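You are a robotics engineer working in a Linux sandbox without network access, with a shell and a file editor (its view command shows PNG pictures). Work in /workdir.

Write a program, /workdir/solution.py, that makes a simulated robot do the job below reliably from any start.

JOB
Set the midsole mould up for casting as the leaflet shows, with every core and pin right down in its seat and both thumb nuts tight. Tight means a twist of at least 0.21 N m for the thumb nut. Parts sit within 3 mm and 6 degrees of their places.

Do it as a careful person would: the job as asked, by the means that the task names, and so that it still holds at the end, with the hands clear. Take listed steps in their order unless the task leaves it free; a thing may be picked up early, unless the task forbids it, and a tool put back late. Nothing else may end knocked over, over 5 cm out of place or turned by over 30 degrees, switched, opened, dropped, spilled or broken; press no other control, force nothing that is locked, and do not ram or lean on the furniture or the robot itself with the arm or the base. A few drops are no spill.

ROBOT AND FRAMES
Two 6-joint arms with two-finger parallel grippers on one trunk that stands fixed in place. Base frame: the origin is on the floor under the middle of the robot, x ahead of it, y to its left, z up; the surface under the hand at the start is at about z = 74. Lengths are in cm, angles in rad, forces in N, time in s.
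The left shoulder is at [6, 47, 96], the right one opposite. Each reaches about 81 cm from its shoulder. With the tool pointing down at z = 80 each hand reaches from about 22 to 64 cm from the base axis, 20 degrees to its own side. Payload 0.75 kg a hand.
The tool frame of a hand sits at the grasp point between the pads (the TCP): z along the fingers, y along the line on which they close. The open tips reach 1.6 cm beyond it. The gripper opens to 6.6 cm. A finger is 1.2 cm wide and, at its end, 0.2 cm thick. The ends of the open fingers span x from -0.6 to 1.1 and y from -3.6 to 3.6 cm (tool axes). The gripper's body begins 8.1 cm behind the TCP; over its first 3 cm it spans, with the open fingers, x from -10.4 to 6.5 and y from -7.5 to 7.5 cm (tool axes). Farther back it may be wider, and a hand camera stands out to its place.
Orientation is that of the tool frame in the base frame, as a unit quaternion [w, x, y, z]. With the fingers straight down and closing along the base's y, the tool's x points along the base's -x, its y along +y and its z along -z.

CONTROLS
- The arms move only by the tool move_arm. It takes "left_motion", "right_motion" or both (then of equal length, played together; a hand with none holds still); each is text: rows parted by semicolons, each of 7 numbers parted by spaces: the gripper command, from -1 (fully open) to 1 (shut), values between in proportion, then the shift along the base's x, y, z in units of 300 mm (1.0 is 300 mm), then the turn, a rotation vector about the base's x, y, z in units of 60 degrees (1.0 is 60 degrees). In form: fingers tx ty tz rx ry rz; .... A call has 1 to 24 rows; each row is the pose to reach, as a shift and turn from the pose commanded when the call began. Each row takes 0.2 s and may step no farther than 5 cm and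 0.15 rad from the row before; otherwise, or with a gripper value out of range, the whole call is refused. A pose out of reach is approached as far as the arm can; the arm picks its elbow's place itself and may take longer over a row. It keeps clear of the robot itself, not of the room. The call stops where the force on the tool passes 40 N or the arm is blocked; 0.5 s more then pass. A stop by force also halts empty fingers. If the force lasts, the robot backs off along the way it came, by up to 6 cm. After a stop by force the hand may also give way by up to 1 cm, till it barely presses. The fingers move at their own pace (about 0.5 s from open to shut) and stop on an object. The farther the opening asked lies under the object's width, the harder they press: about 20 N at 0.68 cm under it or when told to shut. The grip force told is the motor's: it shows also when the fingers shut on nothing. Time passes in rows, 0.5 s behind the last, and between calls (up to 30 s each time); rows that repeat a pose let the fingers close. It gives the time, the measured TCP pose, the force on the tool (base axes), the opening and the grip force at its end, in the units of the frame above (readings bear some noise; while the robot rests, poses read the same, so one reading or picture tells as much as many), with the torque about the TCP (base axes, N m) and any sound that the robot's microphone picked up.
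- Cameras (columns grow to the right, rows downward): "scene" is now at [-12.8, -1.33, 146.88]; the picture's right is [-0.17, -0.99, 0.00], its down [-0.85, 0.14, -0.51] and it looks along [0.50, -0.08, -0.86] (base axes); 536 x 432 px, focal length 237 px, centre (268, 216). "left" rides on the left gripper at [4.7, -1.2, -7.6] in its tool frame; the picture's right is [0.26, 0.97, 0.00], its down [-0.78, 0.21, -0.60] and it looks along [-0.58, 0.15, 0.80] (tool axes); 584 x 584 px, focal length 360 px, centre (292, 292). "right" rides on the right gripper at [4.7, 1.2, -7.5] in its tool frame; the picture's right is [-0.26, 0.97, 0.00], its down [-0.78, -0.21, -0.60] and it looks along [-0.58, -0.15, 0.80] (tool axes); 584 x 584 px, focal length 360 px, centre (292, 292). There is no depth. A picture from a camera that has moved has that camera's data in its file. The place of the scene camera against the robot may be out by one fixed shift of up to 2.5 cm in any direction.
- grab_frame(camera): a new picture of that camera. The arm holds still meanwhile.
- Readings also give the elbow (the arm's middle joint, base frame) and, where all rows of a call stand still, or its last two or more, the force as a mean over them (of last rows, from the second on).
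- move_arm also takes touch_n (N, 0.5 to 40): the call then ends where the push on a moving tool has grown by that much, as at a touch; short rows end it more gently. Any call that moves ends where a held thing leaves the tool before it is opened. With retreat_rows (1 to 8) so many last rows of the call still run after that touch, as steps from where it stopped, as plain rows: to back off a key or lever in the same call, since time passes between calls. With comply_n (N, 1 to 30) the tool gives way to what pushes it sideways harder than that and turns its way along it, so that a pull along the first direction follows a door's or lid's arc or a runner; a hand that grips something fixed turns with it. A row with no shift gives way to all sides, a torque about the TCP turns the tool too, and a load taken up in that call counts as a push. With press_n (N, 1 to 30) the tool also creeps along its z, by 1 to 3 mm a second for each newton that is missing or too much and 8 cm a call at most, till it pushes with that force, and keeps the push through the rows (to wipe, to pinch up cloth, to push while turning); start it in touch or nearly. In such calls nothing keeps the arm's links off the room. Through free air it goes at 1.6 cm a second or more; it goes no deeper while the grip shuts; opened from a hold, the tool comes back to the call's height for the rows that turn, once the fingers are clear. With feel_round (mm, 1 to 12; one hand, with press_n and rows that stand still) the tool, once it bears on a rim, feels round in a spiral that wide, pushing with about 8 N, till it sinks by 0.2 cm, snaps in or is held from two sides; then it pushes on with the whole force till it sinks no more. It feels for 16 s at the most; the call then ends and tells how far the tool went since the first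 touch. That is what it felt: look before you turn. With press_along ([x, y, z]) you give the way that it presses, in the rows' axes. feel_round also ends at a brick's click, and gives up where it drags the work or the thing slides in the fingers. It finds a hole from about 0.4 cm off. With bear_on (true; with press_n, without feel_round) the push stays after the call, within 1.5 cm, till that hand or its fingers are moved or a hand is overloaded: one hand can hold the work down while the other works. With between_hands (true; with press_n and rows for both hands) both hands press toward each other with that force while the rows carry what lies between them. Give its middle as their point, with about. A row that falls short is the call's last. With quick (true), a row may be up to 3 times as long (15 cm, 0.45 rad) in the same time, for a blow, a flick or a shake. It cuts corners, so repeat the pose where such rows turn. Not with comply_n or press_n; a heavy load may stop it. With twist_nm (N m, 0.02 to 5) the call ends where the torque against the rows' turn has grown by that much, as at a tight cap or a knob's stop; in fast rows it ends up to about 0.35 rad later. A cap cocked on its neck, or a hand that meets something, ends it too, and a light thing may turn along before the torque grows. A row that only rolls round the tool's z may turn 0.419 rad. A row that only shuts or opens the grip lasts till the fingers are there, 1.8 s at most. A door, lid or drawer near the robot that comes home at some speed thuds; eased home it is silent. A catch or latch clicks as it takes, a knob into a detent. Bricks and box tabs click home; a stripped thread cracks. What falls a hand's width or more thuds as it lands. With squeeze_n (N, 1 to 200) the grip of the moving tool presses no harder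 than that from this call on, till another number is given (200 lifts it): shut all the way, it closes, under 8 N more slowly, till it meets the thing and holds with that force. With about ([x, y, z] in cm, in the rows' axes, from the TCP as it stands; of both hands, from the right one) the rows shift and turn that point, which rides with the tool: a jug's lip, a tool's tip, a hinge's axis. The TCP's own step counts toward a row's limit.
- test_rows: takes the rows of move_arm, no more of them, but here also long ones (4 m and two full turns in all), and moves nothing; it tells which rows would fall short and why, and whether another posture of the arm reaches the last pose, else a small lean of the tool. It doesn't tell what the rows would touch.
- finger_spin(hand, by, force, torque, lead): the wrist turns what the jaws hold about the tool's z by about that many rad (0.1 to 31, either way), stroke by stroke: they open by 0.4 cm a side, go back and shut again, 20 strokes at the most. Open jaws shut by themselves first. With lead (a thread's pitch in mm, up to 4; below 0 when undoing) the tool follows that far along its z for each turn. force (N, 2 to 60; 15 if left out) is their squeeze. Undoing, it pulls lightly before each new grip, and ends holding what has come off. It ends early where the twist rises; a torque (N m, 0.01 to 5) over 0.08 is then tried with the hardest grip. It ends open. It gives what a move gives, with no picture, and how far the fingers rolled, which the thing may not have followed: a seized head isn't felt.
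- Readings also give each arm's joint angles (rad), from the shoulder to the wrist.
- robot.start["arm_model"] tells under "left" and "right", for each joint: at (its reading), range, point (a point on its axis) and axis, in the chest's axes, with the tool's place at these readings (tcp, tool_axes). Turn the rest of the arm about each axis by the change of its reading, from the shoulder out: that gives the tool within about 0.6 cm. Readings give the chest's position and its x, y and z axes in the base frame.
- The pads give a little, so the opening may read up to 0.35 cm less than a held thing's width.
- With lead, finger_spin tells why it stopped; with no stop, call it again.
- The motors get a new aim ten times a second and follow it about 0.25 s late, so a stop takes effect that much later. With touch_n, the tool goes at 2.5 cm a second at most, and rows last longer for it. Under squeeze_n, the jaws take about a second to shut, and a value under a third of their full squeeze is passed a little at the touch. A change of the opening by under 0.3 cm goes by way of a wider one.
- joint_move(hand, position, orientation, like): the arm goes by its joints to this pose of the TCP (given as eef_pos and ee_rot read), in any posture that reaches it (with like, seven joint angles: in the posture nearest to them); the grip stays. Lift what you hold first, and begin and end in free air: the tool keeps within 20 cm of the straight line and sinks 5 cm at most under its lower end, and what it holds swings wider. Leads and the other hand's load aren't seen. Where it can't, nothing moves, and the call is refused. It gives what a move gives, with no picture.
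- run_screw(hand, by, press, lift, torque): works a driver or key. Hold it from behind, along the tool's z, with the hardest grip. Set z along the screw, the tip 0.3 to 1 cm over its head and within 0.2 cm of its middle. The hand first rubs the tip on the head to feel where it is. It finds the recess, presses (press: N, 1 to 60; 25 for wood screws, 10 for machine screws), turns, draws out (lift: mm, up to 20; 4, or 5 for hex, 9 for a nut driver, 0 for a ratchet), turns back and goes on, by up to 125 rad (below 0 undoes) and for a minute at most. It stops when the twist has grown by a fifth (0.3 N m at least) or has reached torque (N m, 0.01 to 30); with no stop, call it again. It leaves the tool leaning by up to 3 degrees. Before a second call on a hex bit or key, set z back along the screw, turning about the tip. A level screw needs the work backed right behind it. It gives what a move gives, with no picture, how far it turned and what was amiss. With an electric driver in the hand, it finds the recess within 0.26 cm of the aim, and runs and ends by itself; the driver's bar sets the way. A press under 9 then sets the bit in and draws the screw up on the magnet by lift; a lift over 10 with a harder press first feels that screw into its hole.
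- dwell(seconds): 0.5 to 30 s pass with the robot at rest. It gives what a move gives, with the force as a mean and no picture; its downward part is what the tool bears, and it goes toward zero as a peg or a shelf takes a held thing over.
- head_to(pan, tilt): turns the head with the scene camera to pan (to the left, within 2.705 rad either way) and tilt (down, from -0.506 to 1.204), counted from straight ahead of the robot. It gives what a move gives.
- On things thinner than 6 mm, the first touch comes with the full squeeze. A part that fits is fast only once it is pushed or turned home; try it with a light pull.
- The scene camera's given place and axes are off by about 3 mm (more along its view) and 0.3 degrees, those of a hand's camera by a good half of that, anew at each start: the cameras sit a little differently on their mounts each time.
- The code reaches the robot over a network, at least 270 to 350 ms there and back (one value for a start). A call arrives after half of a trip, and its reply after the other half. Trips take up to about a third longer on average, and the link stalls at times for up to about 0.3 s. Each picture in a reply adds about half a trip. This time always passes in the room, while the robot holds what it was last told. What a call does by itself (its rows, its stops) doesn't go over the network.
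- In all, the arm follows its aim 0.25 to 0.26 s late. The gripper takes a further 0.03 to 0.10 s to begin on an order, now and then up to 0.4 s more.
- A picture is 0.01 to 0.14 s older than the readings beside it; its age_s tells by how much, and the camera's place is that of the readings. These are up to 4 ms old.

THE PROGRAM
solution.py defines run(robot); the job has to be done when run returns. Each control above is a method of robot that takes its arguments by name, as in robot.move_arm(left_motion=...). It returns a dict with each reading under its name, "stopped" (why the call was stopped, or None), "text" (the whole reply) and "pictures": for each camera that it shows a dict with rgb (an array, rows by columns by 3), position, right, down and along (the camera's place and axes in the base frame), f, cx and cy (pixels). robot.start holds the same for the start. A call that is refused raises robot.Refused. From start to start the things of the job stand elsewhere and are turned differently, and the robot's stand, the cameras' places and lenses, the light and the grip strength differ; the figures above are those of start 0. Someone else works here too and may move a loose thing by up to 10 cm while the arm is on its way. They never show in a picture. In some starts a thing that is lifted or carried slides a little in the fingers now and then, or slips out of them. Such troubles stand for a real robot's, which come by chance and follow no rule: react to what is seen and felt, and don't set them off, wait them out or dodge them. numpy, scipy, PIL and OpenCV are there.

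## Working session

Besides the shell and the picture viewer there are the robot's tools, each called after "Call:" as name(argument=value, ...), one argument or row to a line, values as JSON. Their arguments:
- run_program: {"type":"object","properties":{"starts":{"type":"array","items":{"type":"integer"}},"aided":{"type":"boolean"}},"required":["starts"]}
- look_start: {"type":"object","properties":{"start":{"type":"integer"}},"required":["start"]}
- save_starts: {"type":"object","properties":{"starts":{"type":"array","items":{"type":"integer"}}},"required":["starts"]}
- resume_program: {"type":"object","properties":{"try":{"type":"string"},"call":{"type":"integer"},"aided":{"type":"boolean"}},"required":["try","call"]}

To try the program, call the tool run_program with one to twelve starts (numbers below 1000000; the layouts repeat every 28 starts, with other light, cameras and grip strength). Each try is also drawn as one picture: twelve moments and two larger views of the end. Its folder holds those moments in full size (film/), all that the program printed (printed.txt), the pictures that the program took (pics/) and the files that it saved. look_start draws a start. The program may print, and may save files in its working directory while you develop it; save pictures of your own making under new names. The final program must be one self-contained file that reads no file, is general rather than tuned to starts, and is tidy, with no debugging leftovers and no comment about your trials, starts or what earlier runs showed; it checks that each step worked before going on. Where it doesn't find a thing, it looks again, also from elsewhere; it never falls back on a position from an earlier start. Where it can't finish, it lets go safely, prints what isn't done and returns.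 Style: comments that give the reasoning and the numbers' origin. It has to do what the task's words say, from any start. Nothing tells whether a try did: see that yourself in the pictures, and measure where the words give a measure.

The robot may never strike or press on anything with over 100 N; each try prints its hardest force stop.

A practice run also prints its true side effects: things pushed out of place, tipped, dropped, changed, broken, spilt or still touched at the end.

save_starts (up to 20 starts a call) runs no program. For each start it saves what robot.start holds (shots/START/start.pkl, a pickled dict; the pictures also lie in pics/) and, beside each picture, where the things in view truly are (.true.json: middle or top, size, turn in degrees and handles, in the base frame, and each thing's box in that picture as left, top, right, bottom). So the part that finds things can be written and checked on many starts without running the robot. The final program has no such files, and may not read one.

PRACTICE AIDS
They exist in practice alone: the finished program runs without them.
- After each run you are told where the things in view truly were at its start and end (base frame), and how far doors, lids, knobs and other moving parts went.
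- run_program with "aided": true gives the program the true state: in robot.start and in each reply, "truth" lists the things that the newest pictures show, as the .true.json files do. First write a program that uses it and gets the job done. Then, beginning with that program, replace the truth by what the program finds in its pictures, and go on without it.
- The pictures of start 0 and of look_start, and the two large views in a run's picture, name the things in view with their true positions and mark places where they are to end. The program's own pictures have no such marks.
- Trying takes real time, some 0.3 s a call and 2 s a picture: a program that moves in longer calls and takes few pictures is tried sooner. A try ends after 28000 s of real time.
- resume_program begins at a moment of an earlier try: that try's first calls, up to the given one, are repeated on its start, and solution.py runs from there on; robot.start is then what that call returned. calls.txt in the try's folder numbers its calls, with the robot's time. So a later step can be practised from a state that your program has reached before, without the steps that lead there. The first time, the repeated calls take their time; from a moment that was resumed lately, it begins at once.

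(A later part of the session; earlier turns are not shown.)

```bash
cd /workdir; cat src/50_bench.py
```

```text
# ---------------------------------------------------------------- what is where

class Part:
    def __init__(self, kind, T, vague=False, racked=False):
        self.kind, self.T, self.racked = kind, T, racked
        self.vague = vague          # not yet made out from near by
        self.loose = True           # neither in a hand nor in its seat
        self.yaw_doubt = 0.3
        self.looks = 0              # how often it was looked at in vain
        self.missed = []            # the tool's poses in which it couldn't be taken

    @property
    def middle(self):
        return apply(self.T, self.kind.body.middle)

    @property
    def doubtful(self):
        """A patch of colour on top of the mould is mostly a reflection."""
        return self.kind in LUMPS.values() and self.T[2, 3] > BENCH + 1

    def doubt(self):
        """Has the part made out anew before it is handled."""
        self.loose, self.vague, self.looks = True, True, 1

    @property
    def hulls(self):
        return [hull.at(self.T) for hull in self.kind.hulls]


def resting(T, centre, shift, height, lean, yaw):
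    """A covariance for a shape at T from doubts along and about the bench's axes through a centre."""
    A = adjoint(inv(T) @ pose(centre))
    return A @ spread(shift, shift, height, lean, lean, yaw) @ A.T


def scattered(T, reach, step, yaws=(0.0,)):
    offsets = np.arange(-reach, reach + 1e-6, step)
    return [pose((x, y, 0)) @ pose(T[:3, 3], rotm(UP * yaw) @ T[:3, :3])
            for x in offsets for y in offsets for yaw in yaws]


def levelled(T, height):
    return upright((*T[:2, 3], height), yaw_of(T))


class Bench:
    """All that is known of the things on the bench."""

    def __init__(self):
        self.mould = self.rack = self.leaflet = self.top = None
        self.rack_known = False     # from near by
        self.parts = []

    def solids(self, without=None, block=(MOULD_BLOCK,)):
        return ([solid.at(self.mould) for solid in [*block, MOULD_BASE, *STUD_SOLIDS]] +
                [RACK_BLOCK.at(self.rack), RACK_TABS.at(self.rack), LEAFLET_WEDGE.at(self.leaflet)] +
                [hull for part in self.parts if part is not without and not part.doubtful for hull in part.hulls])

    def screens(self, part):
        """What may hide a part. Bodies that it would stand in are left out, but for those with holes for it."""
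        return [solid for solid in self.solids(part, MOULD_PIECES) if solid.radius > 5 or solid.gap(part.middle) > 0.7]

    def surfaces(self, without=None, block=(MOULD_BLOCK,)):
        """The bodies that are wide enough for a part to lie on."""
        return [solid for solid in self.solids(without, block) if 5 < solid.radius < 20]

    def level_under(self, point, without=None):
        tops = [(solid.points[:, 2].max(), solid) for solid in self.surfaces(without)]
        level = max([BENCH] + [top for top, solid in tops if solid.gap(np.r_[point[:2], top - 0.1]) < 0])
        x, y, _ = apply(inv(self.mould), point)
        if level < self.mould[2, 3] + 0.1 and cv2.pointPolygonTest(CAVITY_OUTLINE, (x, y), False) > 0:
            return self.mould[2, 3] + FLOOR
        return level

    def bears(self, points):
        """Whether the bench's top lies under all these points."""
        cells = np.round((np.atleast_2d(points)[:, :2] - View.GRID[0, 0]) / 0.4).astype(int)
        return (cells >= 0).all() and (cells < self.top.shape[::-1]).all() and self.top[cells[:, 1], cells[:, 0]].all()

    # ---- from the head's camera

    @staticmethod
    def locate(view, shape, level, height, taken):
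        """The places where a large flat thing seems to lie, other than those taken; the likeliest first."""
        fits = []
        for T in view.search(shape, level, height):
            for start in (T, T @ upright((0, 0, 0), np.pi)):
                if all(apart(start, other) > 9 for other in taken):
                    fits.append(view.fit(shape, start, spread(1, 1, 0.3, 0.005, 0.005, 0.06), rounds=((3, 0.8),) * 3))
        return sorted((fit for fit in fits if fit.share > 0.35), key=lambda fit: -fit.score)

    def lay_out(self, view, wrong):
        """Finds the mould, the bench's outline, the leaflet and the rack; tells whether mould and rack were there.
        The mould isn't looked for at the places known to be wrong."""
        moulds = self.locate(view, mould_edges, 0, BENCH + MOULD_HEIGHT, wrong)
        plates = self.locate(view, PLATE.edges, PLATE_THICKNESS, BENCH, [])
        if not moulds:
            return False

        def with_plate(mould):
            """Mould and plate look alike from afar, so they are given out together."""
            return mould.score + max([0] + [plate.score for plate in plates if apart(plate.T, mould.T) > 9])

        self.mould = levelled(max(moulds, key=with_plate).T, BENCH + MOULD_HEIGHT)
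        # The bench is the piece of its colour round the mould, with the holes filled that the things make in it.
        # Its legs are darker.
        green = view.from_above(view.hue("bench").astype(np.uint8), BENCH) > 0
        light = view.from_above(view.blurred(0.9)[..., 1], BENCH)
        near = np.linalg.norm(View.GRID - self.mould[:2, 3], axis=-1) < 25
        if not (green & near).any():
            return False
        green &= light > 0.7 * np.median(light[green & near])
        _, pieces = cv2.connectedComponents(cv2.morphologyEx(green.astype(np.uint8), cv2.MORPH_OPEN, np.ones((7, 7))))
        piece = np.isin(pieces, pieces[near & (pieces > 0)]).astype(np.uint8)
        top = cv2.fillConvexPoly(np.zeros_like(piece), cv2.convexHull(cv2.findNonZero(piece)), 1)
        self.top = cv2.erode(top, np.ones((7, 7))) > 0
        # The leaflet faces the robot from behind the mould. Unseen, it is taken to stand as near as it could.
        behind = upright((self.mould[0, 3] + 8, self.mould[1, 3], BENCH), -np.pi / 2)
        poses = [T for T in scattered(behind, 24, 1.0, np.arange(-0.4, 0.41, 0.05)) if T[0, 3] >= behind[0, 3] - 1]
        fits = [view.fit(lambda eye: LEAFLET_EDGES, T, spread(1, 1, 0.5, 0.02, 0.005, 0.05), rounds=View.NARROW)
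                for T in view.best_of(lambda eye: LEAFLET_EDGES, poses, 1.5, 5, 3.0)]
        best = max(fits, key=lambda fit: fit.count)
        self.leaflet = levelled(best.T, BENCH) if best.share > 0.5 else behind
        return self.find_rack(view)

    def find_rack(self, view):
        """The black rack is told from the black hands by the crowd of red heads at one end of it."""
        height = BENCH + RACK_HEIGHT
        heads = [view.on_level(pixel, height + 0.9) for pixel, _ in view.patches(view.hue("red"), 2)]
        heads = np.array([head for head in heads if self.bears(head) and
                          np.isinf(LEAFLET_WEDGE.at(self.leaflet).hit(view.camera[:3, 3], head - view.camera[:3, 3]))])
        if len(heads) < 2:
            return False
        close = np.linalg.norm(heads - heads[:, None], axis=-1) < 9.5
        crowd = heads[close[close.sum(1).argmax()]].mean(0)
        among = pose(-np.mean([place for kind, place in RACK_PLACES if kind is PIN], axis=0) * (1, 1, 0))
        fits = []
        for yaw in np.arange(0, 6.28, np.pi / 4):
            poses = scattered(upright((*crowd[:2], height), yaw), 2.0, 0.5, np.arange(-0.4, 0.41, 0.05)) @ among
            fits += [view.fit(rack_edges, T, spread(1, 1, 0.3, 0.005, 0.005, 0.06), rounds=View.NARROW)
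                     for T in view.best_of(rack_edges, poses, 1.2, 2, 1.5)]
        best = max(fits, key=lambda fit: fit.count)
        if best.share < 0.35:
            return False
        self.rack = levelled(best.T, height)
        self.parts = [Part(kind, self.rack @ pose(place), racked=True) for kind, place in RACK_PLACES]
        return True

    def move_rack(self, T):
        for part in self.parts:
            if part.racked:
                part.T = T @ inv(self.rack) @ part.T
        self.rack = T

    def find_plate(self, view):
        for fit in self.locate(view, PLATE.edges, PLATE_THICKNESS, BENCH, [self.mould, self.rack])[:1]:
            self.parts = [part for part in self.parts if part.kind is not PLATE]
            self.parts.append(Part(PLATE, levelled(fit.T, BENCH), vague=True))

    # ---- small parts

    def shows(self, view, points, without=None):
        """Which of these points a picture shows in the open."""
        pixels, depth = view.project(points), apply(inv(view.camera), points)[:, 2]
        view.depth = view.hand
        shown = view.inside(pixels, 25) & view.in_sight(pixels, depth) & (depth > 5)
        for solid in self.solids(without):
            shown &= ~solid.hides(points, view.camera[:3, 3], 0.3) | (solid.gap(points) < 0.3)
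        return shown

    def shows_part(self, view, part):
        crown = 0.4 * np.array([(0, 0, 1), (1, 0, 1), (-1, 0, 1), (0, 1, 1), (0, -1, 1)])
        return apart(view.camera, part.T) < 40 and self.shows(view, part.middle + crown, part).all()

    def ground(self, view, pixel):
        """The point that a patch of colour stands for, and the level under it; None for the leaflet's pictures and
        for what lies off the bench."""
        eye, end = view.camera[:3, 3], view.on_level(pixel, BENCH)
        share = min([1.0] + [solid.hit(eye, end - eye, 0.3) for solid in self.surfaces()])
        board = LEAFLET_WEDGE.at(self.leaflet).hit(eye, end - eye, 0.5)
        if board < share and (1 - board) * (eye[2] - BENCH) > 2.8:
            return None
        level = self.level_under(eye + share * (end - eye))
        point = view.on_level(pixel, level + 0.9)
        return (point, level) if self.bears(point) else None

    def notice(self, view):
        """Drops the loose parts that a picture shows to be gone, and adds those that have turned up."""
        eye = view.camera[:3, 3]
        for hue in ("red", "brass", "blue", "green"):
            patches = view.patches(view.hue(hue))

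            def belongs(pixel, part):
                """The head's camera may be 2 cm off, that of a hand a few mm."""
                distance = np.linalg.norm(part.middle - eye)
                ray = unit(view.camera[:3, :3] @ view.rays(pixel))
                leeway = 0.02 * distance + (1.5 if part.vague else 0.0)
                return np.linalg.norm(np.cross(ray, part.middle - eye)) < part.kind.body.radius * 0.8 + leeway

            for part in [part for part in self.parts if part.kind.hue == hue and part.loose]:
                if self.shows_part(view, part) and not any(belongs(pixel, part) for pixel, _ in patches):
                    self.parts.remove(part)
            for pixel, area in sorted(patches, key=lambda patch: -patch[1]):
                owners = [part for part in self.parts if part.kind.hue == hue and belongs(pixel, part)]
                ground = self.ground(view, pixel) if all(part.vague for part in owners) else None
                if ground is None:
                    continue
                point, level = ground
                if not 0.5 < area * (apply(inv(view.camera), point)[2] / view.f) ** 2 < 20:
                    continue
                lump = Part(LUMPS[hue], upright((*point[:2], level)), vague=True)
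                for owner in owners:
                    self.parts.remove(owner)
                    lump.looks, lump.missed = max(lump.looks, owner.looks), lump.missed + owner.missed
                plain = level == BENCH and apart(view.camera, lump.T) < 30 and self.shows_part(view, lump)
                self.parts.append(plain and self.identify(view, hue, pixel) or lump)

    def notice_guide(self, view, points):
        """A guide pin has the mould's own colour, so its outline is tried all round the points that are shown."""
        view.blocked_by(self.solids(block=MOULD_PIECES))
        places = np.array([T for point in points for T in scattered(pose(point - UP), 1.44, 0.32)])
        turns = [upright((0, 0, 0), yaw) @ rest for rest in GUIDE.rests
                 for yaw in np.arange(0, 0.1 if rest[2, 2] > 0.5 else np.pi, np.pi / 16)]
        fits = [view.fit(GUIDE.edges, T, resting(T, apply(T, GUIDE.body.middle), 0.5, 1.0, 0.15, 0.2))
                for turn in turns for T in view.best_of(GUIDE.edges, places @ turn, 2.5, 3, 1.5)]
        known = [part.middle for part in self.parts if part.kind is GUIDE]
        fits = [fit for fit in fits if fit.share > 0.5 and fit.count > 30 and
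                all(np.linalg.norm(apply(fit.T, GUIDE.body.middle) - middle) > 1.5 for middle in known)]
        likenesses = [self.likeness(view, GUIDE, fit, view.hue("steel")) for fit in fits]
        if max(likenesses, default=0) > 0.5:
            self.parts.append(Part(GUIDE, fits[np.argmax(likenesses)].T, vague=True))

    def likeness(self, view, kind, fit, mask):
        """From 0 to 1: how well a fit's edges lie, and how well it covers the patch of its colour."""
        cover = view.cover([solid.at(fit.T) for solid in ([kind.body] if kind is PIN else kind.solids)])
        near = cv2.dilate(cover.astype(np.uint8), np.ones((25, 25))) > 0
        return (fit.share + (cover & mask).sum() / ((cover | mask & near).sum() + 1)) / 2

    @staticmethod
    def rested(view, hue, pixel, level):
        """The kinds and poses in which what shows at a pixel could rest on a level."""
        for kind in (kind for kind in COLOURED if kind.hue == hue):
            for turn in kind.restings:
                middle = turn @ kind.body.middle
                T = pose(view.on_level(pixel, level + middle[2] - (kind.points @ turn[2]).min()) - middle, turn)
                # Dark walls are missing from a patch, so its middle may be some millimetres off.
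                yield kind, *view.best_of(kind.edges, scattered(T, 0.9, 0.15), 2.0, 1, 0)

    def identify(self, view, hue, pixel):
        """The part that a patch of colour is, if it clearly stands upright on the bench. One picture can't tell
        more."""
        view.blocked_by(self.surfaces(block=MOULD_PIECES))
        best, most = None, 0.72
        for kind, T in self.rested(view, hue, pixel, BENCH):
            cov = resting(T, apply(T, kind.body.middle), 0.5, 0.04, 0.005, 0.3)
            fit = view.fit(kind.edges, T, cov, rounds=View.WIDE[1:])
            likeness = self.likeness(view, kind, fit, view.hue(hue)) - 0.03 * (T[2, 2] < 0.9)
            if likeness > most:
                best, most = Part(kind, fit.T) if T[2, 2] > 0.9 else None, likeness
        return best

    def guesses(self, views, masks, lump):
        """Kinds and poses to try for something vague, and whether they may lean."""
        if lump.kind is GUIDE:
            # It may lean on something, or have dropped straight into a hole.
            places = np.array([raised(T, height) for T in scattered(pose(lump.middle), 1.5, 0.3)
                               for height in np.arange(-4, 2.1, 0.4)])
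            across = unit(np.cross(lump.T[:3, 2] + (0.01, 0, 0), UP))
            turns = [pose(rotation=rotm(across * lean)) @ pose(-lump.middle) @ lump.T
                     for lean in np.arange(-0.6, 0.7, 0.2)]
            return [(GUIDE, T, True) for turn in turns
                    for T in views[0].best_of(GUIDE.edges, places @ turn, 3.0, 3, 0.5, views[1:])]
        # Its middle is where the lines of sight to its patches meet.
        weight, pull = 0.01 * np.eye(3), 0.01 * lump.middle
        for view, mask in zip(views, masks):
            eye = view.camera[:3, 3]
            rays = [unit(view.camera[:3, :3] @ view.rays(pixel)) for pixel, _ in view.patches(mask, 150)]
            offs = [np.linalg.norm(np.cross(ray, lump.middle - eye)) for ray in rays]
            if min(offs, default=np.inf) < 2.5:
                across = np.eye(3) - np.outer(*[rays[np.argmin(offs)]] * 2)
                weight, pull = weight + across, pull + across @ eye
        if np.trace(weight) < 1:
            return []
        hue, centre = lump.kind.hue, np.linalg.solve(weight, pull)
        places = np.array([raised(T, height) for T in scattered(pose(centre), 0.4, 0.2)
                           for height in np.arange(-0.8, 0.3, 0.2)])
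        level = list(self.rested(views[0], hue, views[0].project(centre), self.level_under(centre)))
        level += [(kind, self.rack @ pose(place)) for kind, place in RACK_PLACES
                  if kind.hue == hue and np.linalg.norm(apply(self.rack, place + kind.body.middle) - centre) < 1.5]
        leaning = [(kind, *views[0].best_of(kind.edges, places @ pose(-turn @ kind.body.middle, turn), 3.0, 1, 0,
                                            views[1:]))
                   for kind in COLOURED if kind.hue == hue for turn in kind.leanings]
        return [(*guess, False) for guess in level] + [(*guess, True) for guess in leaning]

    def make_out(self, views, lump):
        """Puts in the place of something vague the part that fits several pictures best, at any lean, if one does."""
        self.parts.remove(lump)
        alike = [hull for part in self.parts if part.kind.hue == lump.kind.hue and not part.vague
                 for hull in part.hulls]
        masks = [view.hue(lump.kind.hue) & ~view.cover(alike if lump.kind is not GUIDE else []) for view in views]
        surfaces, best, most = self.surfaces(block=MOULD_PIECES), None, 0.55
        for view in views:
            view.blocked_by(self.screens(lump))
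        for kind, T, leaning in self.guesses(views, masks, lump):
            cov = resting(T, apply(T, kind.body.middle), 0.4, *((0.4, 0.3) if leaning else (0.04, 0.005)), 0.3)
            T = views[0].fit(kind.edges, T, cov, rounds=View.WIDE[:3] + View.WIDE[2:3], others=views[1:]).T
            # Each picture's own pose is a little off.
            fits = [view.fit(kind.edges, T, spread(0.06, 0.06, 0.06, 0.01, 0.01, 0.01), rounds=View.NARROW)
                    for view in views]
            likeness = np.average([self.likeness(view, kind, fit, mask) for view, fit, mask in zip(views, fits, masks)],
                                  weights=[fit.in_sight + 1 for fit in fits])
            # It has to rest on something. Only what stands upright can reach into that, by a hole.
            points = apply(T, kind.points)
            gaps = [points[:, 2].min() - BENCH] + [solid.gap(points).min() for solid in surfaces]
            likeness -= 0.3 * max(min(gaps) - 0.3, -0.2 - (gaps[0] if abs(T[2, 2]) > 0.9 else min(gaps)), 0)
            # More freedom always makes for a somewhat better fit.
            likeness -= 0.04 * (leaning and kind is not GUIDE)
            if likeness > most and sum(fit.count for fit in fits) > 30:
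                best, most = Part(kind, T), likeness
        if best is None and lump.kind is not GUIDE:
            lump.looks = 3
            self.parts.append(lump)
        elif best is not None:
            if best.kind.stem is None and best.T[2, 2] < 0:
                best.T = best.T @ pose(UP * best.kind.height, rotm((np.pi, 0, 0)))
            points = apply(best.T, best.kind.points)
            lowest = points[points[:, 2].argmin()]
            gap = lowest[2] - self.level_under(lowest)
            # Where it nearly touches what lies under it, it is taken to touch.
            best.T, best.yaw_doubt, best.missed = raised(best.T, -gap * (abs(gap) < 0.3)), 0.05, lump.missed
            self.parts.append(best)

    def measure(self, view, part, doubt, reach=1.2):
        """Fits a loose part anew, up to reach from where it was. Tells whether it was there. One that lies may be
        propped up a little, and less of its outline shows against its shadow. Far from the mould, the hand's own
        height may be about 0.5 off, so a clearer fit counts at another height too."""
        kind, T, lying = part.kind, part.T, abs(part.T[2, 2]) < 0.7
        view.blocked_by(self.screens(part))
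        starts = [T] + view.best_of(kind.edges, scattered(T, reach, reach / 8), 2.0, 3, 0.4)
        for height, clearer in ((0.04, 0.0), (0.5, 0.1)):
            cov = doubt + resting(T, part.middle, reach / 2, height, 0.04 if lying else 0.005, part.yaw_doubt)
            fit = view.best_fit(kind.edges, T, cov, starts)
            if fit.share >= (0.38 if lying else 0.5) + clearer:
                part.T, part.vague = fit.T, False
                return True
        return False
```

```bash
cd /workdir; python3 dev/range.py 044_start545 139 226 400; cp view/a.png view/r1.png; ls runs/044_start545/pics/*.png | sed 's/.*\///' | awk -F_ '$1>329' | tr '\n' ' '; cat dev/w8.py; cat dev/range.py
```

```text
334_left.png 336_left.png 339_right.png 341_right.png 343_right.png 345_right.png 348_right.png 350_right.png 352_right.png 354_right.png 356_right.png 368_right.png 370_right.png 372_right.png 375_scene.png 377_right.png 379_right.png 381_right.png 383_right.png 385_right.png 387_right.png 389_right.png 391_right.png 394_right.png 396_right.png 399_left.png 402_right.png 404_right.png 406_right.png 408_right.png 410_right.png 413_right.png 415_right.png 418_left.png 420_left.png 422_left.png 426_right.png 428_right.png 432_left.png 434_left.png 437_right.png 439_right.png 442_right.png 444_right.png 446_right.png 448_right.png 450_right.png 452_right.png 454_right.png 456_right.png 458_right.png 461_right.png 463_right.png 465_right.png 468_left.png 471_right.png 473_right.png 476_left.png 479_left.png 481_left.png 483_left.png 485_left.png 487_left.png 489_left.png 491_left.png 493_left.png 497_left.png 499_left.png 501_left.png 505_left.png 508_left.png 510_left.png 514_left.png 516_left.png 518_left.png 522_left.png 524_left.png 526_left.png 530_left.png 532_left.png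 534_left.png 539_scene.png 541_right.png 543_right.png 545_right.png 547_right.png 549_right.png 551_right.png 553_right.png 555_right.png 557_right.png 559_right.png 562_left.png 566_right.png 568_right.png 570_right.png 572_right.png 575_left.png 577_left.png 579_left.png 582_right.png 584_right.png 589_left.png 591_left.png 593_left.png 596_right.png 598_right.png 600_right.png 602_right.png 604_right.png 606_right.png 608_right.png 610_right.png 613_right.png 615_right.png 617_right.png 619_right.png 621_right.png 623_right.png 625_right.png 628_left.png 631_right.png 634_left.png 637_left.png 639_left.png 642_right.png 644_right.png 646_right.png 648_right.png 652_left.png 654_left.png 656_left.png 658_left.png 661_right.png 664_right.png 666_right.png 668_right.png 670_right.png 673_left.png 675_left.png 678_right.png 680_right.png 682_right.png 685_left.png 687_left.png 690_right.png 694_left.png 696_left.png 698_left.png 701_right.png 703_right.png 705_right.png 707_right.png 709_right.png 711_right.png 713_right.png 715_right.png 717_right.png exec(open('/workdir/dev/lib.py').read())
class Fake:
    def __init__(s,run,start):
        s.start=pickle.load(open('/workdir/shots/%d/start.pkl'%start,'rb')); s.run=run
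    def pic(s,n,side):
        f='/workdir/runs/%s/pics/%03d_%s'%(s.run,n,side); return dict(json.load(open(f+'.json')),rgb=cv2.imread(f+'.png')[...,::-1])
    def grab_frame(s,camera): return {'pictures':{camera:s.pic(s.n,camera)}}
def at(j,arm,n,width):
    r=j.robot; r.n=n; arm.q=arm.chain.inverse(View(r.pic(n,arm.side)).camera@inv(arm.given_mount)); arm.reading=dict(arm.reading); arm.reading[arm.side+'_width']=width
def furnish(b,upto):
    b.parts=[]
    for seats in leaflet_steps()[:upto]:
        for s in seats:
            p=Part(s.kind,b.mould@s.offset); p.loose=False; b.parts.append(p)
r=Fake('042_start539',539); j=Job(r); b=j.bench
b.lay_out(View(r.pic(5,'scene')),[])
if abs(wrap(yaw_of(b.mould)+np.pi/2))>1: b.mould=b.mould@upright((0,0,0),np.pi)
print(b.mould[:3,3],np.degrees(yaw_of(b.mould)))
furnish(b,5); j.landmark=PLATE.edges; arm=j.arm=j.arms[1]; good=0
for n in (298,300,302):
    at(j,arm,n,6.59); v=arm.look()
    if not arm.mounted: arm.measure_mount(v)
    v.blocked_by(j.clutter()); f=v.find(j.landmark,b.mould,arm.doubt(v,b.mould),0.03 if good else 0.14); good+=1
    print(n,round(f.share,2),round(f.count),(f.T-b.mould)[:3,3]); arm.learn(v,f,b.mould); print('   ',arm.errors.round(3))
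if __name__=='__main__' and len(sys.argv)==1:
  for n in (304,310,313,317,319,500,504,506):
    far=n in (310,317,504); at(j,arm,n,6.59 if far else 4.0); v=j.sight()
    px=max((p for p in v.patches(v.hue('brass'),300) if p[0][1]<400),key=lambda p:p[1])[0]; c=v.on_level(px,75.1); T=upright((*c[:2],BENCH))
    st=v.best_of(NUT.edges,[raised(S,z) for S in scattered(T,1.2,0.15) for z in np.arange(-1.5,1.6,.3)],2.0,3,0.4)
    f=v.best_fit(NUT.edges,T,resting(T,c,1,1.5,0.05,0.3),st); p=Part(NUT,T); D=arm.doubt(v,T); ok=b.measure(v,p,D)
    fit=v.best_fit(NUT.edges,T,D+resting(T,c,0.6,0.04,0.005,0.3),[T]+v.best_of(NUT.edges,scattered(T,1.2,.15),2.0,3,0.4))
    print(n,'free',f.T[:3,3].round(2),round(lean_of(f.T),3),round(f.share,2),'measure',ok,round(fit.share,2),fit.T[:3,3].round(2),'sd',np.sqrt(np.diag(D)).round(3),'seen',j.seen[:3,3].round(2))
import glob,re,sys,cv2,numpy as np
d=glob.glob('/workdir/runs/'+sys.argv[1])[0]; lo,hi=int(sys.argv[2]),int(sys.argv[3]); size=int(sys.argv[4]) if len(sys.argv)>4 else 300; cols=1800//size
num=lambda p:int(re.search(r'/(\d+)_[a-z]+.png',p).group(1))
ims=[]
for p in sorted(glob.glob(d+'/pics/*.png'),key=num):
    if not lo<=num(p)<=hi: continue
    im=cv2.imread(p); im=im if 'scene' in p else im[::-1,::-1]
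    im=cv2.resize(np.uint8(255*(im/255)**0.75),(size,size),interpolation=cv2.INTER_AREA)
    cv2.putText(im,p.split('/')[-1][:-4],(5,18),0,0.55,(0,255,255),2); ims.append(im)
while len(ims)%cols: ims.append(0*ims[0])
cv2.imwrite('/workdir/view/a.png',np.vstack([np.hstack(ims[i:i+cols]) for i in range(0,len(ims),cols)]))
```

```bash
cd /workdir; cat src/70_hands.py
```

```text
# ---------------------------------------------------------------- handling

class Hands:
    """What the two hands can do at the bench. One works at a time; the other waits by its shoulder."""

    def __init__(self, robot):
        self.robot, self.bench = robot, Bench()
        self.arms = [Arm(robot, "right"), Arm(robot, "left")]
        self.landmark = mould_edges         # the plate's edges take over once it is on
        self.seen = np.eye(4)               # how the mould was off its known pose in the last picture

    # ---- getting about

    def go(self, T):
        arm, path = self.arm, plan_way(self.bench, self.arm, T)
        arm.parked = False
        arm.follow(path, 2)
        arm.check_load()
        if np.abs(arm.q - path[-1]).max() > 0.15:
            raise Setback(f"the {arm.side} arm didn't get where it was sent")

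    def park(self, arm):
        """Beside the bench, the hand hides nothing from the head and is out of the other's way."""
        if not arm.parked:
            shoulder = arm.chain.shoulder
            T = pose(shoulder + (21, -3 * np.sign(shoulder[1]), 3), tool_axes(0))
            arm.follow(arm.arc(arm.tool, T, 3.5) if self.bench.rack is None else plan_way(self.bench, arm, T), 2)
            arm.parked = True

    def use(self, arm):
        for other in self.arms:
            if other is not arm:
                self.park(other)
        self.arm = arm
        if not arm.calibrated:
            self.calibrate()

    def views_of(self, point, distance, ways):
        """Pictures of a point, one for each slant and side that a hand can get to, by the hand that does so best."""
        for slant, side in ways:
            choices = [(*viewpoint(self.bench, arm, point, distance, slant, side), arm) for arm in self.arms]
            _, T, arm = min(choices, key=lambda choice: choice[0] + 1.5 * (choice[2] is not self.arm))
            if T is not None and not arm.calibrated:
                self.use(arm)
                yield from self.views_of(point, distance, [(slant, side)])
            elif T is not None:
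                self.use(arm)
                arm.opening = arm.FULL_WIDTH
                try:
                    self.go(T)
                except Setback:
                    continue
                yield self.sight()

    # ---- seeing

    def overview(self, pan=-0.15, tilt=0.8):
        for arm in self.arms:
            self.park(arm)
        self.robot.head_to(pan=pan, tilt=tilt)
        return View(self.robot.grab_frame(camera="scene")["pictures"]["scene"])

    def calibrate(self):
        """Three pictures of the mould, in unlike postures, tell the joints' errors."""
        arm, bench = self.arm, self.bench
        inward, good = -np.sign(arm.chain.shoulder[1]), 0
        arm.opening = arm.FULL_WIDTH
        for distance, slant, side in ((26, 0.7, 0.0), (18, 0.9, 0.6), (18, 1.1, -0.6), (22, 0.5, -0.3), (22, 1.0, 0.3)):
            # The plate's handle may hide the mould's middle.
            aims = (viewpoint(bench, arm, apply(bench.mould, (x, 0, 0)), distance, slant, side * inward)
                    for x in (0, 6, -6))
            T = next((T for _, T in aims if T is not None), None)
            if T is None:
                continue
            self.go(T)
            view = arm.look()
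            if not arm.mounted:
                arm.measure_mount(view)
            view.blocked_by(self.clutter())
            # From the head, the mould's two ends are hard to tell apart.
            unsure = not good and not any(other.calibrated for other in self.arms)
            poses = [bench.mould, bench.mould @ upright((0, 0, 0), np.pi)][:1 + unsure]
            fit, T = max(((view.find(self.landmark, T, arm.doubt(view, T), 0.03 if good else 0.14), T) for T in poses),
                         key=lambda pair: pair[0].count)
            if fit.share > 0.55 and fit.count > 60:
                bench.mould, good = T, good + 1
                arm.learn(view, fit, T)
            if good >= 3 and arm.mounted:
                arm.calibrated = True
                return
        raise Setback(f"the {arm.side} camera can't make out the mould")

    def clutter(self):
        """The parts that may hide the edges of the mould and the rack."""
        covered = self.landmark is not mould_edges
        return [hull for part in self.bench.parts if not (part.kind is PLATE and covered) for hull in part.hulls]

    def anchor(self, view, shape, T, loose=np.zeros((6, 6))):
        """Finds a thing that is bolted down in a picture, and learns from it where the hand is."""
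        cov = self.arm.doubt(view, T) + loose
        fit = view.fit(shape, T, cov)
        if fit.in_sight > 45 and fit.share < 0.7:
            # Farther off, a long edge may lock onto its neighbour, so such a fit has to be clearly better.
            wide = view.find(shape, T, 4 * cov, 0.06)
            fit = wide if wide.share > max(fit.share + 0.15, 0.62) else fit
        if fit.share < 0.55 or fit.count < 25:
            return None
        self.arm.learn(view, fit, T, loose)
        return fit.T

    def sight(self):
        """A picture from the hand, with its pose trued by the mould or the rack, and the part in the fingers found."""
        arm, bench = self.arm, self.bench
        view = arm.look()
        if arm.load is not None:
            arm.load.T = arm.tool @ arm.held
        view.blocked_by(self.clutter())
        T = self.anchor(view, self.landmark, bench.mould)
        self.seen = np.eye(4) if T is None else T @ inv(bench.mould)
        if T is None and apart(view.camera, bench.rack) < 35 and bench.rack_known:
            T = self.anchor(view, rack_edges, bench.rack, spread(0.15, 0.15, 0.03, 0.001, 0.001, 0.003))
            if T is not None:
                bench.move_rack(levelled(T, bench.rack[2, 3]))
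        if arm.load is not None:
            self.see_load(view)
        return view

    def see_rack(self):
        bench = self.bench
        for view in self.views_of(bench.rack[:3, 3], 22, [(0.8, 0.0), (0.6, 0.6), (1.0, -0.6)]):
            view.blocked_by([])
            loose = spread(1, 1, 0.03, 0.001, 0.001, 0.03)
            fit = view.find(rack_edges, bench.rack, self.arm.doubt(view, bench.rack) + loose, 0.1)
            if fit.share > 0.55 and fit.count > 40:
                self.arm.learn(view, fit, bench.rack, loose)
                bench.move_rack(levelled(fit.T, bench.rack[2, 3]))
                bench.rack_known = True
                bench.notice(view)
                return
        raise Setback("the rack can't be made out")

    def see_load(self, view):
        arm, kind = self.arm, self.arm.load.kind
        view.blocked_by([solid for solid in self.bench.solids(arm.load, MOULD_PIECES) if solid.radius > 5])
        tool = view.camera @ inv(arm.mount)
        fit, slid = view.in_fingers(kind, tool, arm.gripped)
        if fit.share < 0.35:
            raise Setback(f"the {kind.name} doesn't show in the fingers")
        arm.held, arm.load.T = inv(tool) @ fit.T, fit.T
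        if slid:
            arm.gripped = arm.held

    # ---- taking and leaving

    def make_sure(self, view, part, fitted):
        """Goes on only if a loose part has been fitted where it was, and its colour shows there too. Bare steel is
        easily overlooked, so such a part is kept in mind for another look."""
        if not fitted and part.kind is GUIDE:
            part.doubt()
        elif not fitted:
            self.bench.parts.remove(part)
        self.bench.notice(view)
        if not fitted or part not in self.bench.parts:
            raise Lost(part.middle, f"the {part.kind.name} isn't where it was")

    def take(self, move):
        self.use(move.arm)
        arm, bench, part, kind = self.arm, self.bench, move.part, move.part.kind
        part.T = part.T @ move.take_turn
        planned = part.T
        rise = apply(part.T, kind.body.points)[:, 2].max() + 1.5 - apply(part.T @ move.grip, TIP)[2]
        arm.opening = move.take_opening
        self.go(raised(part.T @ move.grip, rise))
        for _ in range(3):
            view = self.sight()
            self.make_sure(view, part, bench.measure(view, part, arm.doubt(view, part.T), 0.8 if part.racked else 1.2))
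            aim = part.T @ move.grip
            if (apart(part.T, planned) > 1.0 or
                    clearance(arm, aim, hand_dots(arm, arm.opening), bench.solids(part), move.level) < 0):
                part.yaw_doubt = 0.3
                raise Setback(f"the {kind.name} calls for another grip")
            miss = untwist(inv(raised(aim, rise)) @ arm.tool)
            if np.linalg.norm(miss[:3]) < 1.0 and np.linalg.norm(miss[3:]) < 0.04:
                break
            arm.slide(raised(aim, rise))
        tip = apply(aim, TIP)
        arm.shift(TIP, tip + UP * (rise - 0.4), tip)
        arm.settle(TIP, tip, 0.1, 3)
        there = np.linalg.norm(apply(arm.tool, TIP) - tip) < 0.45
        if there:
            arm.grip(0)
        # The pads give by about 0.15; the nut's flats and corners differ by 0.2.
        if not there or not -0.45 < arm.width - move.width < 0.2:
            part.missed.append(aim)
            part.doubt()
            self.let_go(part, move.take_opening)
            raise Setback(f"the fingers didn't close on the {kind.name}")
        if kind is ARCH and arm.width < ARCH.width - 0.165:
            # On its side it looks much the same, but is 0.1 narrower. On its flat faces the pads give by only 0.115.
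            middle = pose(kind.body.middle)
            part.T = part.T @ middle @ pose(rotation=rotm((np.pi / 2, 0, 0))) @ inv(middle)
            self.let_go(part, move.take_opening)
            raise Setback("the arch core lies on its side")
        held = inv(arm.tool) @ part.T
        held[1, 3] -= (apply(held, kind.body.middle) - apply(inv(move.grip), kind.body.middle))[1]
        arm.load, arm.held, arm.gripped, arm.load_width = part, held, held, arm.width
        lift = max(2.0, bench.level_under(part.middle, part) + 1.5 - apply(part.T, kind.dots)[:, 2].min())
        part.loose = part.racked = False
        if arm.overloaded:
            way = plan_drag(bench, arm, part, part.T, arm.tool)
            if way is None:
                raise Setback("the cover plate lies too far out to be lifted")
            arm.follow(arm.line(arm.tool, pose(way) @ arm.tool, 0.7), 2)
        # The plate's weight bends the arm down by about 1 cm.
        arm.shift(TIP, apply(arm.tool, TIP) + UP * (lift + (kind is PLATE)))
        arm.check_load()
        self.sight()

    def let_go(self, part=None, opening=None):
        """Opens the fingers and lifts them clear of the part that they were on."""
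        arm = self.arm
        if arm.load is not None:
            part, arm.load = arm.load, None
            part.T, part.loose, part.yaw_doubt = arm.tool @ arm.held, True, 0.1
        top = apply(arm.tool, TIP)[2] + 1.0 if part is None else apply(part.T, part.kind.points)[:, 2].max()
        arm.grip(opening or arm.opening or min(arm.width + SPARE, arm.FULL_WIDTH))
        arm.shift(TIP, np.r_[apply(arm.tool, TIP)[:2], max(top + 1.8, apply(arm.tool, TIP)[2])])

    def hover(self, goal, offset):
        """Turns the part in the hand true, at an offset from its goal. Gives the goal as the last picture shows it."""
        arm = self.arm
        for _ in range(4):
            self.sight()
            target = self.seen @ goal
            turn = rotv(target[:3, :3].T @ arm.load.T[:3, :3])
            if not arm.load.kind.period:
                target = target @ upright((0, 0, 0), turn[2])
                turn[2] = 0
            if np.linalg.norm(turn) < (0.012 if arm.load.kind is PLATE else 0.025):
                break
            arm.slide(pose(offset) @ target @ inv(arm.held))
        return target

    def lay(self, goal, opening=None):
        arm, part = self.arm, self.arm.load
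        self.go(raised(goal, 1.8) @ inv(arm.held))
        self.hover(goal, 1.8 * UP)
        arm.shift(arm.held[:3, 3], goal[:3, 3] - 0.35 * UP, step=0.25, bear=True)
        self.let_go(part, opening)
        part.T = pose((*part.T[:2, 3], goal[2, 3]), goal[:3, :3])

    def sink(self, target, depth):
        """Feels the part in the hand down into a seat so deep, and tells whether it got there. The joints push with
        about 1 N for each mm that the command lies too deep, and 8 N upset a part in the fingers, so it goes by
        short steps. Where it is held up, it circles more and more widely.

        The guide pins let the plate turn by a degree or two, which is enough for it to land on a stud, so it is
        also wobbled. It mostly can't be lifted for another try, and is felt for the longer."""
        arm, foot, plate = self.arm, self.arm.held[:3, 3], self.arm.load.kind is PLATE
        left, stalls, size = depth, 0, 0
        goals = [target + UP * depth, target + UP * (depth - 0.1) - 0.15 * arm.give(foot)]
        while stalls < (17 if plate else 5):
            arm.shift(foot, *goals, step=0.2, wobble=0.015 * size * plate, bear=True)
            before, left = left, apply(arm.tool, foot)[2] - target[2]
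            if left < 0.1 or (left < min(0.3, depth / 2) and stalls):
                return True
            stalls = 0 if left < before - 0.12 else stalls + 1
            left, size = min(left, before), stalls and (stalls - 1) % 4 + 1
            goals = [target + UP * (left - 0.25) - 0.2 * arm.give(foot)]
            if stalls:
                middle = target + UP * left - 0.3 * arm.give(foot)
                angles = 2 * stalls + np.arange(0, 7, 0.6)
                goals = [middle + 0.07 * size * heading(angle) for angle in angles] + [middle]
        return False

    def insert(self, goal, depth):
        """Lowers the part in the hand into a seat so deep. If it doesn't go in, it is lifted and looked at again."""
        arm, kind = self.arm, self.arm.load.kind
        # An overloaded arm can mend a miss only outward, so the plate comes in a little short.
        short = 0.5 * (kind is PLATE) * heading(arm.bearing(goal[:3, 3]))
        self.go(pose(UP * (depth + 1.5) - short) @ goal @ inv(arm.held))
        # A picture tells the held part's distance only to about 2 %, so after two misses the aim allows for that.
        for beyond in (0.0, 0.0, 0.2, -0.2, 0.0):
            target = self.hover(goal, UP * (depth + 1.2) - short / 2)[:3, 3]
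            target = target + beyond * unit((arm.tool @ arm.mount)[:3, 2] * (1, 1, 0))
            foot, above = arm.held[:3, 3], target + UP * (depth + 0.45)
            arm.shift(foot, above)
            arm.settle(foot, above, kind.play / 2, 4, 0.25)
            if self.sink(target, depth):
                return
            if arm.overloaded:
                break
            arm.shift(foot, target + UP * (depth + 1.0))
            arm.check_load()
        raise Setback(f"the {kind.name} doesn't go in")

    def rack_up(self):
        """Stands a pin in a free hole of the rack, where it can't roll or topple, if its hold allows that."""
        bench, part = self.bench, self.arm.load
        for kind, place in RACK_PLACES:
            T, depth = bench.rack @ pose(place), -place[2]
            if kind is part.kind and all(apart(T, other.T) > 1.5 for other in bench.parts if other is not part):
                goal, opening = plan_turn(bench, self.arm, T, depth + 1.4)
                if goal is not None:
                    self.insert(goal, depth)
                    self.let_go(part, opening)
                    part.T, part.racked = bench.rack @ pose(place), True
                    return

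    def lay_aside(self):
        self.lay(plan_aside(self.bench, self.arm))

    def lift(self):
        self.arm.shift(TIP, apply(self.arm.tool, TIP) + 2.5 * UP)

    def lower(self):
        """Goes down until the part in the hand bears on something."""
        arm, height = self.arm, np.inf
        while apply(arm.tool, TIP)[2] < height - 0.15:
            height = apply(arm.tool, TIP)[2]
            arm.shift(TIP, apply(arm.tool, TIP) - 0.6 * UP, bear=True)
```

```bash
cd /workdir; python3 dev/range.py 044_start545 339 404 360; cp view/a.png view/r2.png
```

```text
(no output)
```

View /workdir/view/r1.png

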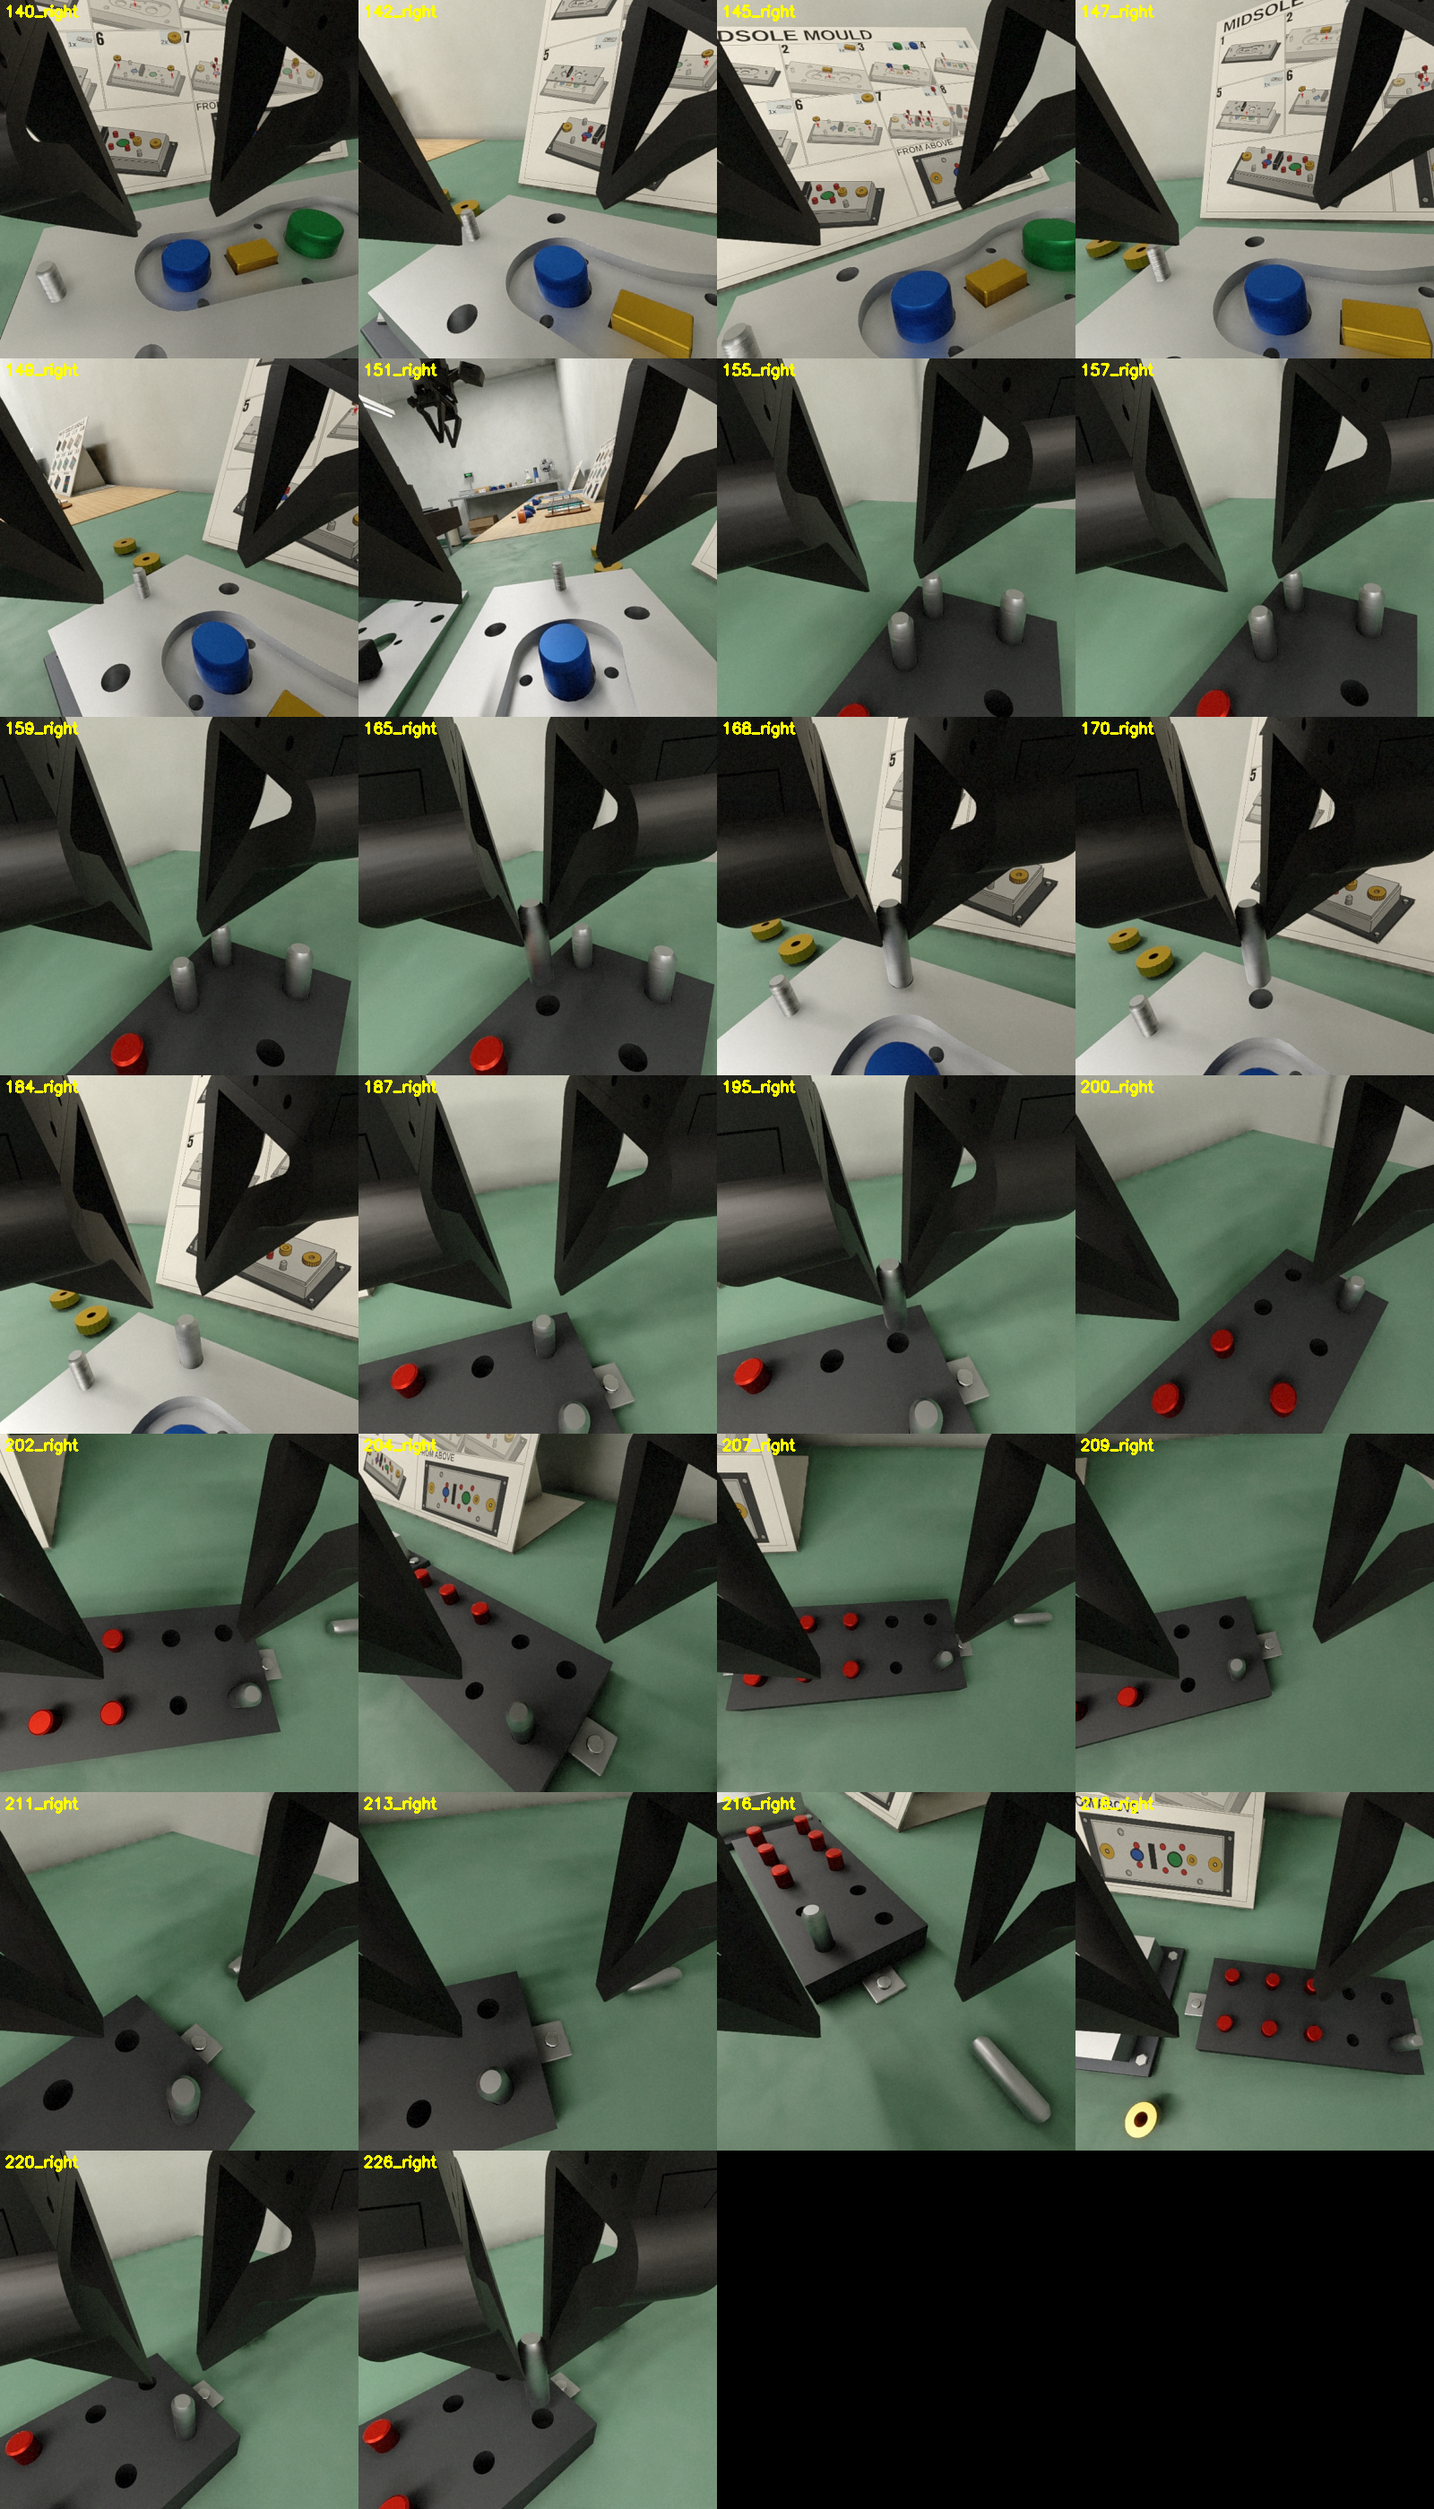

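Call:
save_starts(
  starts=[545],
)

```text
shots/545: start.pkl, pics/000_scene.true.json, pics/000_right.true.json, pics/000_left.true.json
```

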